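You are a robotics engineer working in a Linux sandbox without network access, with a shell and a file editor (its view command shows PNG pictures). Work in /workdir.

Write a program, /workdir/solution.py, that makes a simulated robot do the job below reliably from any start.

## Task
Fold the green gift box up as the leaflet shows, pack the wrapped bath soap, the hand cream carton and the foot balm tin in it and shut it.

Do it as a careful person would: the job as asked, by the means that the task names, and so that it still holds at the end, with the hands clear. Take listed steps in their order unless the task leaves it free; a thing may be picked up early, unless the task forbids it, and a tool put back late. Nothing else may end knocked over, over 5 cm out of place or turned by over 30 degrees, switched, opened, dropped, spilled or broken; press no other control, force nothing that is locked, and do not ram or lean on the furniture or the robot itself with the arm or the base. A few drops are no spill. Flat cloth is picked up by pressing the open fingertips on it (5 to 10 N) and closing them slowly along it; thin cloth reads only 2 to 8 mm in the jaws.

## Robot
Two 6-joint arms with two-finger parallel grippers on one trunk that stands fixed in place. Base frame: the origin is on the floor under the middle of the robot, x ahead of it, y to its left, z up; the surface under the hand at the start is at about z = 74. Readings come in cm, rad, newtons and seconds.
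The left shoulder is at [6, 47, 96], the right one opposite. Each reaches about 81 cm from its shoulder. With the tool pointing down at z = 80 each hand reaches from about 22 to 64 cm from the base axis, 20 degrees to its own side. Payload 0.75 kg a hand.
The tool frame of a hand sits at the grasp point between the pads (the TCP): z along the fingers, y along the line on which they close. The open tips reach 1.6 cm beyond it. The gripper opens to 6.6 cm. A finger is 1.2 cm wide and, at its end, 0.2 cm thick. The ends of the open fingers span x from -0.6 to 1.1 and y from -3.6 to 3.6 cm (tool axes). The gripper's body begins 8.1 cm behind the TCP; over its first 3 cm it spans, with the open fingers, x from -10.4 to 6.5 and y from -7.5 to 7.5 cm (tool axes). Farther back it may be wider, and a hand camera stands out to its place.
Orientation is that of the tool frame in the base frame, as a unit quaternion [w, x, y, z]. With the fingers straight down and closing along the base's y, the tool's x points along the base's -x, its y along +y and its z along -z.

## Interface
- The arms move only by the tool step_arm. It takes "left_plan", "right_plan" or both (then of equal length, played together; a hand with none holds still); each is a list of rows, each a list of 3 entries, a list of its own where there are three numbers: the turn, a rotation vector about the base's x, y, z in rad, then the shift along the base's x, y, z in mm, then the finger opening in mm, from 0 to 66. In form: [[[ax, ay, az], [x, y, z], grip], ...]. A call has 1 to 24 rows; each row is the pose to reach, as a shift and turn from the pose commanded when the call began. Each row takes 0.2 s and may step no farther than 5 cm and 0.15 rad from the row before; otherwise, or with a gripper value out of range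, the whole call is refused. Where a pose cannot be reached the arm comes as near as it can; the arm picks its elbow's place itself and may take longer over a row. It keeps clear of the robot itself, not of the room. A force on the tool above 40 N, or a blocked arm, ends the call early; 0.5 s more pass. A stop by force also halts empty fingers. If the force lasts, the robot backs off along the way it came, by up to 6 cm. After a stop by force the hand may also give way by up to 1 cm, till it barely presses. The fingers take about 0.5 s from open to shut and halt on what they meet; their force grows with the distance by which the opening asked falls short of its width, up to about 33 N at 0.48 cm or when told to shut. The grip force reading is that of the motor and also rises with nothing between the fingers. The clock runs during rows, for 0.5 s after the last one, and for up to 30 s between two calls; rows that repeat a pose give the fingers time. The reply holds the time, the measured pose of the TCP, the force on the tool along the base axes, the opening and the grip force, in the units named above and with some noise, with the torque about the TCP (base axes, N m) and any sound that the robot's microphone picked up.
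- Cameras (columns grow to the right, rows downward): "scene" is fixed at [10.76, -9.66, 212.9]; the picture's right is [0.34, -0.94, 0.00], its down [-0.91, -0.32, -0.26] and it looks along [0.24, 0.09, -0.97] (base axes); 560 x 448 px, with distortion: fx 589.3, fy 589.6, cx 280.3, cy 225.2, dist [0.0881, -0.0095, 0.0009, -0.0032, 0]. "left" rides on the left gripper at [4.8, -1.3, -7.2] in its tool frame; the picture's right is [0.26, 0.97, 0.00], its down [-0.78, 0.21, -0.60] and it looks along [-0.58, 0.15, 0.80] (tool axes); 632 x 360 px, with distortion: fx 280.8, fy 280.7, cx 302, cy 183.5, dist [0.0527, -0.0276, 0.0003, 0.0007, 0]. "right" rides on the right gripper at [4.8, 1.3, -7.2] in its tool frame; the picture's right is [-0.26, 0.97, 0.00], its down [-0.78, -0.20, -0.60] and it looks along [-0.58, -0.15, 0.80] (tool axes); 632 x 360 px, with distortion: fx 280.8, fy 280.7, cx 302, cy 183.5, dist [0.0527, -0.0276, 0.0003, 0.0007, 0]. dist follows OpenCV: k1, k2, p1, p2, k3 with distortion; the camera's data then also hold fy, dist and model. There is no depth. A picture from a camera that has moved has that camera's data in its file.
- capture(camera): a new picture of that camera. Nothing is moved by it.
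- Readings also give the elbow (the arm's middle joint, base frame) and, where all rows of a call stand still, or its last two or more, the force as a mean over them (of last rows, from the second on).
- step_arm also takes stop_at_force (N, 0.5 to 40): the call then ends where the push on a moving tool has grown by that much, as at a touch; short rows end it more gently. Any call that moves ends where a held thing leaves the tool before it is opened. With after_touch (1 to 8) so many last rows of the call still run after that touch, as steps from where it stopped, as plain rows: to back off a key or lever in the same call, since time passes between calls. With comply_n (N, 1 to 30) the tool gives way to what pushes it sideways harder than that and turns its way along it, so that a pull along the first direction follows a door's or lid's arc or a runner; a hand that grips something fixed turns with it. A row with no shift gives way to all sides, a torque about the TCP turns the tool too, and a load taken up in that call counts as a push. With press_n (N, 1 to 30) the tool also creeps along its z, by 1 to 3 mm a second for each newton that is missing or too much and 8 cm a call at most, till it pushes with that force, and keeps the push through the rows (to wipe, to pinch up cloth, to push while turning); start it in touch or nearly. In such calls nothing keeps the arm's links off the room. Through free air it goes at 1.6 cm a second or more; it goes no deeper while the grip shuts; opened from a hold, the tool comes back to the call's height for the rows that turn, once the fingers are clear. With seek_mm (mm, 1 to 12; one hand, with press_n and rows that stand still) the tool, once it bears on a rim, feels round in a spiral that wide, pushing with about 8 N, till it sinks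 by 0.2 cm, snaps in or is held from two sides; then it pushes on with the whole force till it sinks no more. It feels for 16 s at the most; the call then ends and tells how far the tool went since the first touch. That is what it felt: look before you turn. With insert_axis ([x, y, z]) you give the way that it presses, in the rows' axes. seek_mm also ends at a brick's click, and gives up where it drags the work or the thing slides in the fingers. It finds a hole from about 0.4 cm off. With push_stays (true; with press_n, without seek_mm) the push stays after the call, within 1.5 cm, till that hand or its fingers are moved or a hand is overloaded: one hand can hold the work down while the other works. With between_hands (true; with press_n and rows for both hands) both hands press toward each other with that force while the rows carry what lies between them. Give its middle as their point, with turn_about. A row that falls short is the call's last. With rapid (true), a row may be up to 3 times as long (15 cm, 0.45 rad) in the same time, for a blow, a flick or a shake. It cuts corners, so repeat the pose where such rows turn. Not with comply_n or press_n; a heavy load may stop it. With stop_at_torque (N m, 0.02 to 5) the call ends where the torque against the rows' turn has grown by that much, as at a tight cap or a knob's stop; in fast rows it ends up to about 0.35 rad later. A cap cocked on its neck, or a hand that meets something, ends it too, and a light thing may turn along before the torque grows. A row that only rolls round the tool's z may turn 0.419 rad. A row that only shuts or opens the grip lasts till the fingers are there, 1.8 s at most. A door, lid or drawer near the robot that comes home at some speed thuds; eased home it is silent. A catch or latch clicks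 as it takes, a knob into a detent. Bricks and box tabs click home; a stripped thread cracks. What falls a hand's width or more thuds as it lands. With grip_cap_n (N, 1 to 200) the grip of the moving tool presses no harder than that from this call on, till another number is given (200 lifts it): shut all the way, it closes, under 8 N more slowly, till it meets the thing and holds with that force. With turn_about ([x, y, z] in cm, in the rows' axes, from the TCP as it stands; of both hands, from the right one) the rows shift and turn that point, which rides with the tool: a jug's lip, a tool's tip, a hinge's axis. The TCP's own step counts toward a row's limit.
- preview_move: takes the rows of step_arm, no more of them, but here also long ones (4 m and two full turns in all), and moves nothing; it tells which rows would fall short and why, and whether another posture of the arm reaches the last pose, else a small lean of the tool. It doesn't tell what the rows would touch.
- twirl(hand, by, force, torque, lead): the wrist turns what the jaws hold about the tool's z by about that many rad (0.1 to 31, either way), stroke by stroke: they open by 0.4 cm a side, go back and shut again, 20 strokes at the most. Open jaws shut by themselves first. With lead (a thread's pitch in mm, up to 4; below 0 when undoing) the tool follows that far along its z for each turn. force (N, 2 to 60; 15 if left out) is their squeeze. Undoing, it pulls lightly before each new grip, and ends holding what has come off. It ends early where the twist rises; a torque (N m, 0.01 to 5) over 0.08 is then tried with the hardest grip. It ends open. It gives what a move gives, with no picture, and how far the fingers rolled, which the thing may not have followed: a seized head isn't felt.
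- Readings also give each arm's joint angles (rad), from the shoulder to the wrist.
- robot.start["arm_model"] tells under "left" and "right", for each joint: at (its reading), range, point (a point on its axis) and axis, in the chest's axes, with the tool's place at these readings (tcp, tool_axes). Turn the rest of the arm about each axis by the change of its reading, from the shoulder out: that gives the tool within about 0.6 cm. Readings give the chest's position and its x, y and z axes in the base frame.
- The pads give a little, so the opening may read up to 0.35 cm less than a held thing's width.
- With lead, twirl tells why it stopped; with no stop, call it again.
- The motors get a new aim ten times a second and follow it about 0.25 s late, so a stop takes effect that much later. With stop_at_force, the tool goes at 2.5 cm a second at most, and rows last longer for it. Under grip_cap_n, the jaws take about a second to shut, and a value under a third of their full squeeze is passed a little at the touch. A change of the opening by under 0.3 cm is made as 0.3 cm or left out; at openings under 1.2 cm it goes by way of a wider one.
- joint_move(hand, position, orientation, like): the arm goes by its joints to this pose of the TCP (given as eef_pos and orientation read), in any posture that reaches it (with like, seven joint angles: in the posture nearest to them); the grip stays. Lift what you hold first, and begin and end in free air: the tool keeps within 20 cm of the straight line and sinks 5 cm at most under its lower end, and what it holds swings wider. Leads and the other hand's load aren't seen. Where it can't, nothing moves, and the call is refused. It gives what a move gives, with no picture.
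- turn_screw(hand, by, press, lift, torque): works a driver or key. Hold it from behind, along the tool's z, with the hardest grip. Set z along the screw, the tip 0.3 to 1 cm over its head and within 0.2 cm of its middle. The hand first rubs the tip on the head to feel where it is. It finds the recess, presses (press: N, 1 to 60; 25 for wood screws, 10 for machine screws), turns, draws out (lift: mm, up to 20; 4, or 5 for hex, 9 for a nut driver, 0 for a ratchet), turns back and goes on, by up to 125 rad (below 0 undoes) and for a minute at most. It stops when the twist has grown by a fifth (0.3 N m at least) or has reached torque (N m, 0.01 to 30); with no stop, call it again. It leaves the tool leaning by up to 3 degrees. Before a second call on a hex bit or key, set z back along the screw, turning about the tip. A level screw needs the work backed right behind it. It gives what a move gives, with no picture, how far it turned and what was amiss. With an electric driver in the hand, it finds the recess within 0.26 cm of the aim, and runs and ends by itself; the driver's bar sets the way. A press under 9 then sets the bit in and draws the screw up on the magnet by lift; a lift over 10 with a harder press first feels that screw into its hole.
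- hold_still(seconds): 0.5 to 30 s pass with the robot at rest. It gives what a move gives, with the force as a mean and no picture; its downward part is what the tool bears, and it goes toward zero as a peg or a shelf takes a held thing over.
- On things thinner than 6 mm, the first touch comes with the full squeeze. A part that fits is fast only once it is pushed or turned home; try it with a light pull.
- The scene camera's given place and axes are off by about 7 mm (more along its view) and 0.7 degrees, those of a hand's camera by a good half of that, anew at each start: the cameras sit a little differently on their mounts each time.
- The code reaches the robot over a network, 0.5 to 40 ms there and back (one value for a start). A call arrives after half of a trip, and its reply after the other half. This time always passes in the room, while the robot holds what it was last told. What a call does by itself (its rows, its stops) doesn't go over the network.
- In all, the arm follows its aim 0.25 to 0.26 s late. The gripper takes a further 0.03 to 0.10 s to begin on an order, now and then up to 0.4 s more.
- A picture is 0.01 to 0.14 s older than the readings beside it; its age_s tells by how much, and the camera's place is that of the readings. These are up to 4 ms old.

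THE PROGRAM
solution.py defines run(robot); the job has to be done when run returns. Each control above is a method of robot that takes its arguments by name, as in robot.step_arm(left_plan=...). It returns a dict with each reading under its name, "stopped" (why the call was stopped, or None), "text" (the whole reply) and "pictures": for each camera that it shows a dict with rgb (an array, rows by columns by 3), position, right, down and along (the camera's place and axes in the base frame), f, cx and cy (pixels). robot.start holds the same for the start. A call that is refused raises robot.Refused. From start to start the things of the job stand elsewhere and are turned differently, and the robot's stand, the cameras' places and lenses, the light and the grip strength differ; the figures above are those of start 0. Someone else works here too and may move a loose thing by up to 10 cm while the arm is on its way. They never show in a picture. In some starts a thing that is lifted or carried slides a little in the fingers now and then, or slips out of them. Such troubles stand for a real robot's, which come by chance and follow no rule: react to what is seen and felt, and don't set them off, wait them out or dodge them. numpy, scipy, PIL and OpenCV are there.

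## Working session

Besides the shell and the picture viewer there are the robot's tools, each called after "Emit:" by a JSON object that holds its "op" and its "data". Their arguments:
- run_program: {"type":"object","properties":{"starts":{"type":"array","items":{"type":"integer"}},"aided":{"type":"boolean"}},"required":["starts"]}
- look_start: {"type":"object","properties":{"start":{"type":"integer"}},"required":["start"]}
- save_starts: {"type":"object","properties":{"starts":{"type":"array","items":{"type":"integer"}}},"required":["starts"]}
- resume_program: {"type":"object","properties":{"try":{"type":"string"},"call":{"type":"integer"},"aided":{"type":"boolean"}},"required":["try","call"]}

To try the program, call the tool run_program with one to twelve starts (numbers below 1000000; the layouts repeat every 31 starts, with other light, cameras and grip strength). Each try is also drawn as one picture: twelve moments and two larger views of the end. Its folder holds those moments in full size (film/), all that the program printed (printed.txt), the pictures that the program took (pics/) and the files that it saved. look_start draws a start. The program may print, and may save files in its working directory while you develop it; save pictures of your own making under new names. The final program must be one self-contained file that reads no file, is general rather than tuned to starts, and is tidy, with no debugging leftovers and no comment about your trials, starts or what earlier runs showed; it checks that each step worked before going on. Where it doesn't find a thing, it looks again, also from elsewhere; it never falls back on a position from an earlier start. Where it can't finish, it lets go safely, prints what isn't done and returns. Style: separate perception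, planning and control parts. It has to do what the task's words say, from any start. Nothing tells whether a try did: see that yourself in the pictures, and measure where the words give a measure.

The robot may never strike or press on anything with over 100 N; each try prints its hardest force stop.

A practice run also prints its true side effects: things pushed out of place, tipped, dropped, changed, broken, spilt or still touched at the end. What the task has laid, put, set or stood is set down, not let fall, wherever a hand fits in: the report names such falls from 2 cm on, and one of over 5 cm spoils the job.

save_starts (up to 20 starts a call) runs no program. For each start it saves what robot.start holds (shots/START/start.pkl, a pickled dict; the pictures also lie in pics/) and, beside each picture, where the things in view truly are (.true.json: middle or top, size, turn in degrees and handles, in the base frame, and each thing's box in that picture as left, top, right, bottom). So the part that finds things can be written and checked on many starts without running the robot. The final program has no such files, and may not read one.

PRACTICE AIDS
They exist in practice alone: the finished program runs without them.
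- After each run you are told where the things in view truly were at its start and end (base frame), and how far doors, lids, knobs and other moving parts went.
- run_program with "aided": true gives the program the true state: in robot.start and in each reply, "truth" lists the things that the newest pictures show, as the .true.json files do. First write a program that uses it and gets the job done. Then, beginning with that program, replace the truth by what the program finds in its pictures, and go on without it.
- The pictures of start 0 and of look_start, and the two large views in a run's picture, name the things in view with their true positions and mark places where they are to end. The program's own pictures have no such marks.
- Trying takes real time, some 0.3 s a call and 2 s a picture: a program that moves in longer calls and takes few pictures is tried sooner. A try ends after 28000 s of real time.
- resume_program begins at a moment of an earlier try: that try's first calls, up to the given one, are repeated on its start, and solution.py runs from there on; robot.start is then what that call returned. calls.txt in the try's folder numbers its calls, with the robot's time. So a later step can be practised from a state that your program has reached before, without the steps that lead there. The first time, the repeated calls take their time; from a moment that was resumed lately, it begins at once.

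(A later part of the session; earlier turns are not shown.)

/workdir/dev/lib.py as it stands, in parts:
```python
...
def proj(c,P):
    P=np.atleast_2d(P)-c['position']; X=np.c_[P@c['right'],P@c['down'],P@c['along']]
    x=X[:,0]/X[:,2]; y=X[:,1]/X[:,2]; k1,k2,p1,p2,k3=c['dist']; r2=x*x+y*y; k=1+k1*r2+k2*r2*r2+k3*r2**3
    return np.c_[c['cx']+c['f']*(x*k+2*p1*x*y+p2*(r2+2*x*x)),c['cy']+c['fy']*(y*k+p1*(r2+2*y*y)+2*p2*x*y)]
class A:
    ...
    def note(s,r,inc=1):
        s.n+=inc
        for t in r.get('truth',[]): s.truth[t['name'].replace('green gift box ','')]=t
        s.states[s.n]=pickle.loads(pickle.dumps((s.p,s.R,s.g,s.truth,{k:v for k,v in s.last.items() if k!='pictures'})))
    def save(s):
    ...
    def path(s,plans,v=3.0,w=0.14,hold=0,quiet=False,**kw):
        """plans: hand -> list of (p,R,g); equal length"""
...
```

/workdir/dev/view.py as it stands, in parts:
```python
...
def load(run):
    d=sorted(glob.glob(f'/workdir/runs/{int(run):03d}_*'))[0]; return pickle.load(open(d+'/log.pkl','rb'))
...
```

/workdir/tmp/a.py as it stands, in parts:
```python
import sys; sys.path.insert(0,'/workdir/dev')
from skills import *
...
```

View /workdir/tmp/v.png

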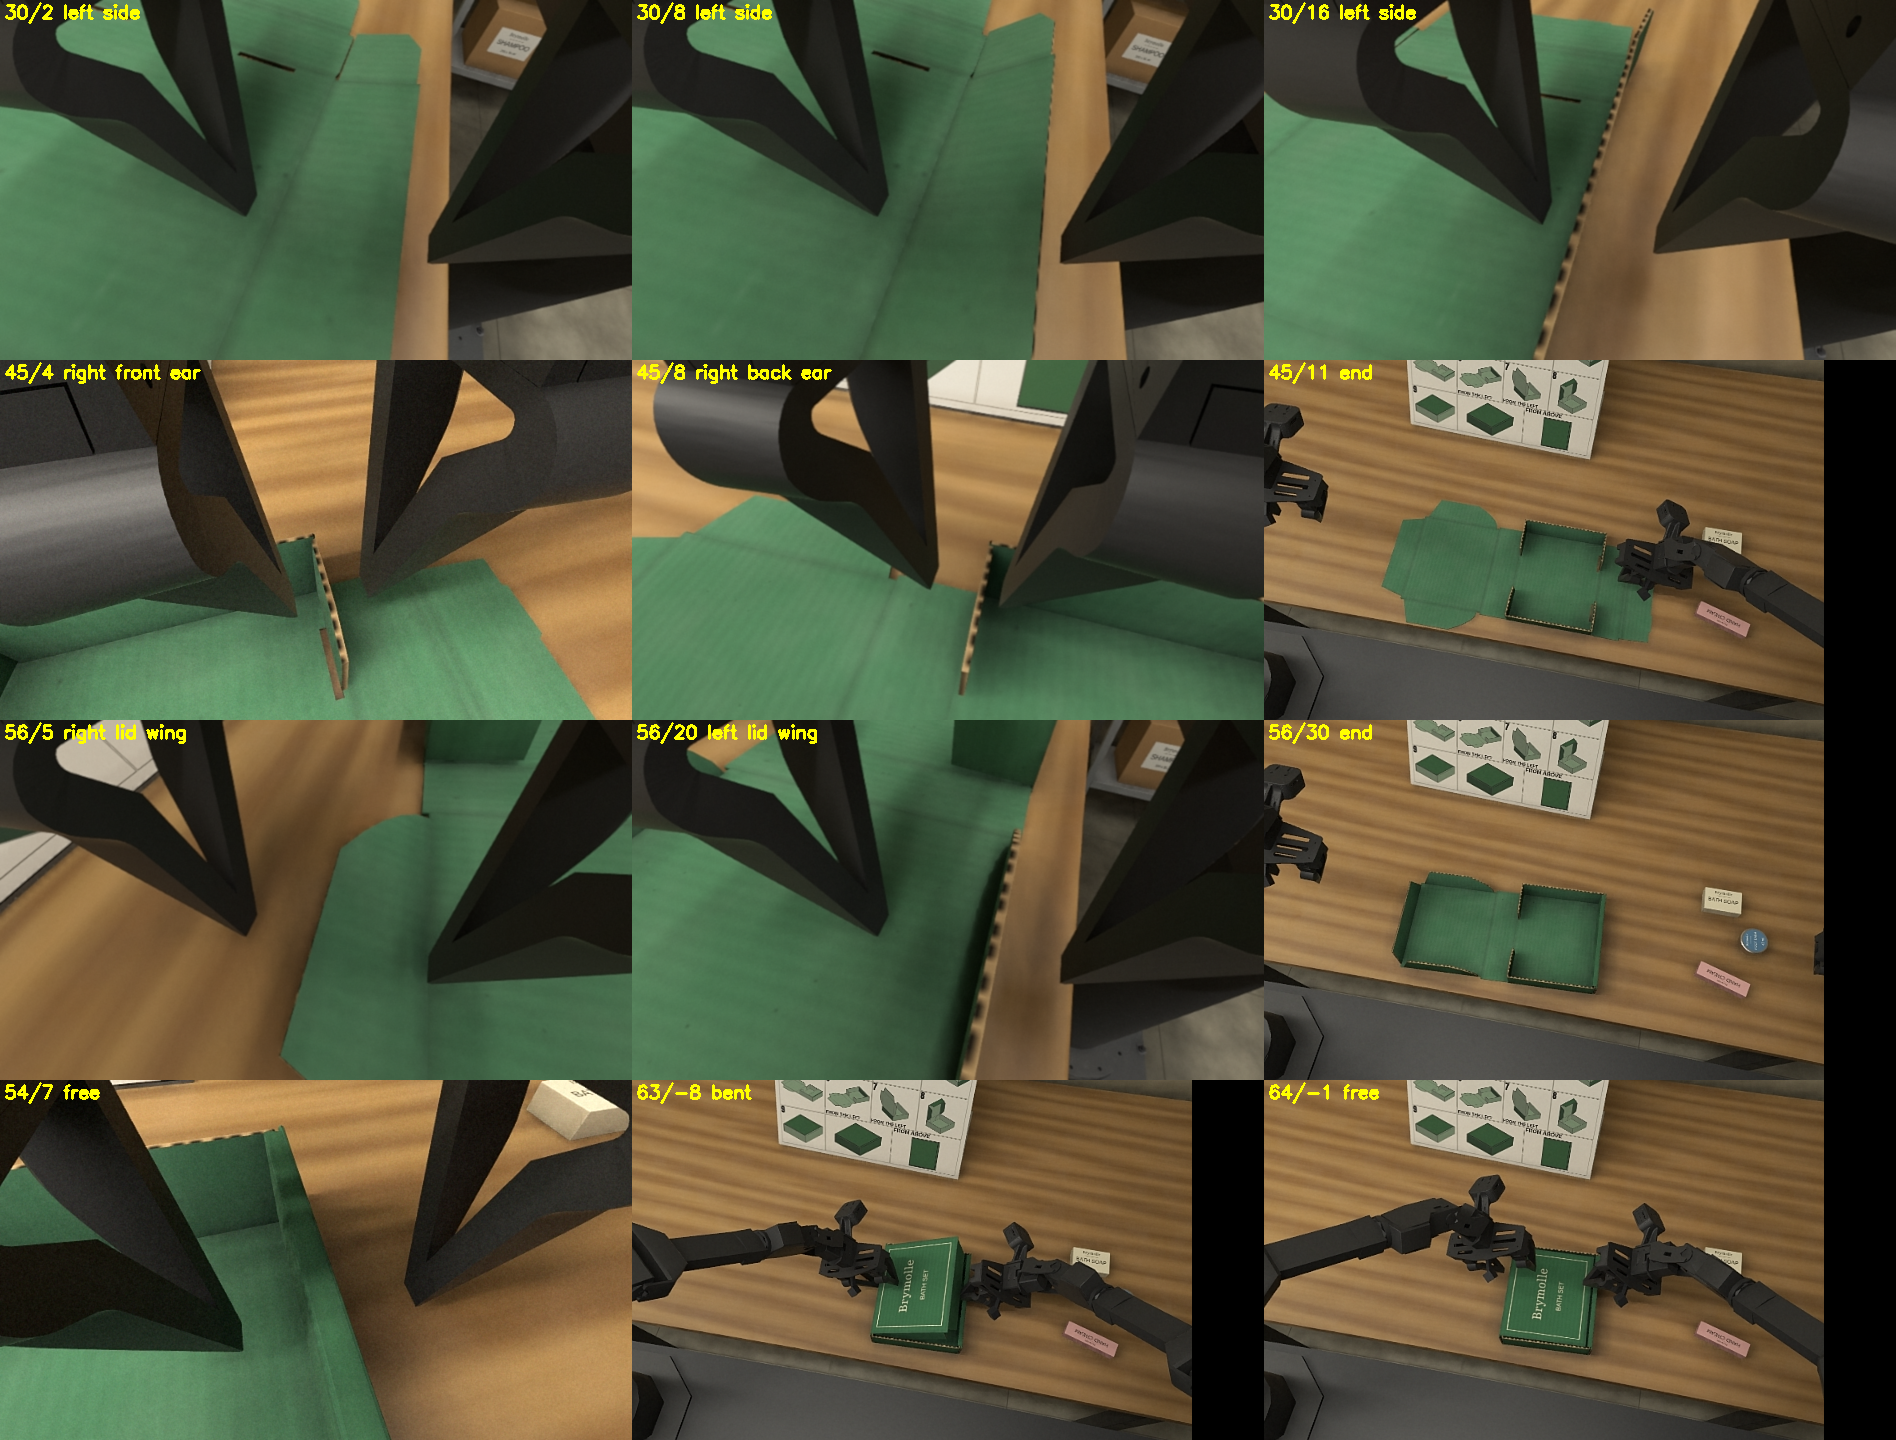

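```bash
cd /workdir; cat > tmp/col.py <<'E'
import sys; sys.path.insert(0,'/workdir/dev')
from lib import *
from view import montage
import glob
S=[pickle.load(open(f'/workdir/shots/{i}/start.pkl','rb')) for i in range(31)]
print([k for k in S[0]], S[0]['pictures']['scene'].keys())
def truth(i):
    T={}
    for f in sorted(glob.glob(f'/workdir/shots/{i}/pics/*.true.json')):
        J=json.load(open(f)); J=J if isinstance(J,list) else J['things']
        for t in J: T[t['name'].replace('green gift box ','')]=t
    return T
im=np.zeros((800,1600,3),np.uint8)
for i in range(31):
    T=truth(i); b=T['green gift box']; L=T.get('leaflet')
    print(i,b['centre'][:2],b['yaw'],'| leaf',L and (L['centre'],L['yaw'],L['size']),'|',[(T[k]['centre'][:2],T[k]['yaw']) if k in T else None for k in('wrapped bath soap','hand cream carton','foot balm tin')],np.round(S[i]['pictures']['scene']['position']),round(S[i]['pictures']['scene']['f']))
    for j,cams in enumerate([['scene'],['left','right']]):
      for c in cams:
        rgb=cv2.GaussianBlur(S[i]['pictures'][c]['rgb'],(0,0),0.8)[::5,::5].reshape(-1,3).astype(float); s=rgb.sum(1)+15
        x=(rgb[:,1]-rgb[:,0])/s; y=(rgb[:,0]+rgb[:,1]-2*rgb[:,2])/s/2
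        u=np.clip(400+x*1200,0,799).astype(int)+800*j; v=np.clip(500-y*1200,0,799).astype(int); im[v,u]=np.clip(rgb[:,::-1]*1.3+20,0,255)
for j in(0,800):
    for k in np.arange(-0.3,0.41,0.1):
        cv2.line(im,(int(400+k*1200)+j,0),(int(400+k*1200)+j,800),(70,70,70)); cv2.line(im,(j,int(500-k*1200)),(j+800,int(500-k*1200)),(70,70,70))
cv2.imwrite('/workdir/tmp/v.png',im)
E
python3 tmp/col.py
```

```text
['stopped', 'text', 't', 'left_eef_pos', 'left_orientation', 'left_wrist_force', 'left_moment', 'left_finger_gap', 'left_grasp_force', 'left_joint angles', 'left_elbow', 'right_eef_pos', 'right_orientation', 'right_wrist_force', 'right_moment', 'right_finger_gap', 'right_grasp_force', 'right_joint angles', 'right_elbow', 'chest position', 'chest axes', 'pictures', 'arm_model'] dict_keys(['position', 'right', 'down', 'along', 'f', 'cx', 'cy', 'fy', 'dist', 'model', 'age_s', 'rgb'])
0 [40.7, 4.2] 21.0 | leaf None | [([64.0, -24.0], 92.0), ([50.7, -21.6], 21.0), ([45.2, -30.0], -66.0)] [ 11. -10. 213.] 589
1 [38.9, 23.2] 32.0 | leaf None | [([62.7, -11.3], 172.0), ([31.5, -20.0], 122.0), ([52.0, -3.4], 112.0)] [  9.  -1. 201.] 589
2 [47.3, 13.9] -14.0 | leaf None | [([66.0, -12.6], -178.0), ([42.0, -30.0], -179.0), ([48.8, -15.0], -153.0)] [ 12.  22. 209.] 589
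3 [50.2, 25.0] 18.0 | leaf None | [([47.2, -24.5], -108.0), ([37.0, -9.6], -70.0), ([55.0, -13.0], 26.0)] [ 32.  43. 182.] 356
4 [42.7, 12.9] 13.0 | leaf None | [([57.4, -27.0], 100.0), ([37.3, -25.2], -78.0), ([57.9, -15.3], 105.0)] [ 12.  -1. 179.] 507
5 [38.0, 3.6] 27.0 | leaf None | [([50.9, -31.3], -172.0), ([37.6, -39.4], 121.0), ([40.6, -24.5], 101.0)] [  2.  -9. 179.] 589
6 [40.2, 26.2] 16.0 | leaf ([67.7, 31.5, 87.3], -88.0, [42.0, 19.3, 26.5]) | [([45.4, -5.7], 22.0), ([28.1, -1.1], 148.0), ([34.6, -12.2], 27.0)] [  6.  12. 175.] 462
7 [27.5, 19.8] 26.0 | leaf ([60.9, 27.7, 87.3], -86.0, [42.0, 19.3, 26.5]) | [([26.1, -13.7], 9.0), ([33.0, -6.3], -1.0), ([45.3, -5.0], -60.0)] [ -5.  33. 211.] 589
8 [31.1, 22.9] 2.0 | leaf ([62.9, 27.7, 87.3], -91.0, [42.0, 19.3, 26.5]) | [([57.0, -13.3], 51.0), ([27.3, -12.6], 58.0), ([37.2, 0.1], -174.0)] [  7.  10. 181.] 589
9 [42.3, 9.1] -9.0 | leaf None | [([57.8, -26.6], -98.0), ([44.4, -17.0], 7.0), ([37.0, -38.7], -144.0)] [ 28.  25. 179.] 393
10 [48.7, -2.7] 17.0 | leaf None | [([24.2, -23.0], -16.0), ([23.7, -12.9], -51.0), ([36.2, -25.9], -175.0)] [  9. -12. 184.] 386
11 [44.0, 5.3] -17.0 | leaf None | [([31.0, -33.9], -1.0), ([45.4, -21.4], -162.0), ([42.1, -38.8], -55.0)] [  0.  -1. 175.] 494
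12 [43.4, 11.3] 27.0 | leaf None | [([48.5, -22.2], 102.0), ([33.1, -23.8], -127.0), ([39.7, -37.0], 114.0)] [  7.  -1. 181.] 505
13 [43.3, 13.4] 31.0 | leaf None | [([64.1, -19.5], 84.0), ([46.1, -29.9], -151.0), ([61.6, -8.4], 7.0)] [ 27.  -2. 185.] 554
14 [34.3, 4.1] -22.0 | leaf None | [([55.7, -23.9], 14.0), ([28.6, -36.2], -99.0), ([24.2, -26.7], 179.0)] [  3.  10. 176.] 496
15 [28.3, 12.0] 22.0 | leaf None | [([25.7, -20.5], 105.0), ([33.7, -14.7], 97.0), ([29.5, -33.4], -138.0)] [ 14. -21. 183.] 389
16 [32.6, 18.7] -18.0 | leaf None | [([37.0, -9.0], 169.0), None, ([38.5, -23.0], -1.0)] [ 11. -48. 156.] 552
17 [48.1, 4.8] -13.0 | leaf None | [([51.7, -24.2], 167.0), ([39.4, -24.6], 16.0), ([56.0, -36.5], 115.0)] [ 37. -32. 174.] 534
18 [45.6, 15.0] 7.0 | leaf None | [([45.8, -11.0], -78.0), ([46.5, -26.1], 90.0), ([39.5, -23.8], 104.0)] [  3.   2. 213.] 589
19 [48.1, 10.4] -2.0 | leaf None | [([58.4, -23.0], 72.0), ([45.9, -22.4], 118.0), ([69.4, -21.6], 115.0)] [ 31.  -0. 176.] 525
20 [46.3, 14.1] -8.0 | leaf None | [([63.6, -14.8], -74.0), ([49.0, -29.8], -16.0), ([28.9, -11.9], 117.0)] [ 18.  87. 137.] 479
21 [34.2, 19.2] -37.0 | leaf None | [([45.6, -12.5], 84.0), ([30.6, -18.2], -25.0), ([22.7, -7.4], -27.0)] [ 23.  12. 180.] 384
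22 [35.9, 11.6] -7.0 | leaf None | [([56.9, -2.6], 55.0), ([31.1, -14.1], -154.0), ([44.8, -19.7], -39.0)] [  8.  18. 173.] 527
23 [43.6, 14.6] 22.0 | leaf None | [([51.4, -10.8], -85.0), ([35.1, -20.7], 45.0), ([37.2, -10.4], -15.0)] [ 30. -19. 175.] 444
24 [28.2, 14.6] 21.0 | leaf None | [([23.6, -19.4], 116.0), ([46.5, -8.8], -148.0), ([39.4, -22.5], 111.0)] [ 19. -78. 106.] 589
25 [34.4, 21.1] 48.0 | leaf ([66.1, 36.0, 87.3], -53.0, [42.0, 19.3, 26.5]) | [([43.8, -4.2], -27.0), ([55.9, -20.6], 92.0), ([53.4, 2.3], -116.0)] [  80. -100.  124.] 589
26 [43.5, 16.5] 0.0 | leaf None | [([48.9, -17.0], -152.0), ([35.0, -32.4], 73.0), ([38.2, -21.6], 2.0)] [  5.  -2. 176.] 515
27 [43.5, 11.9] 1.0 | leaf None | [([28.4, -21.1], 165.0), ([37.5, -13.7], -174.0), ([55.2, -21.1], -67.0)] [  3.   8. 173.] 496
28 [36.4, 15.5] 23.0 | leaf None | [([55.0, -27.7], -53.0), ([52.8, -8.7], 75.0), ([37.9, -24.1], 46.0)] [  6.  -2. 180.] 539
29 [46.4, 20.2] 4.0 | leaf None | [([44.7, -11.9], -54.0), ([51.7, -28.1], -94.0), ([35.1, -10.4], 122.0)] [ 19.  -8. 180.] 439
30 [43.6, 22.2] 11.0 | leaf None | [([54.3, -8.6], -16.0), ([28.0, -3.1], 39.0), ([39.9, -8.0], 4.0)] [  7.  12. 176.] 450
```

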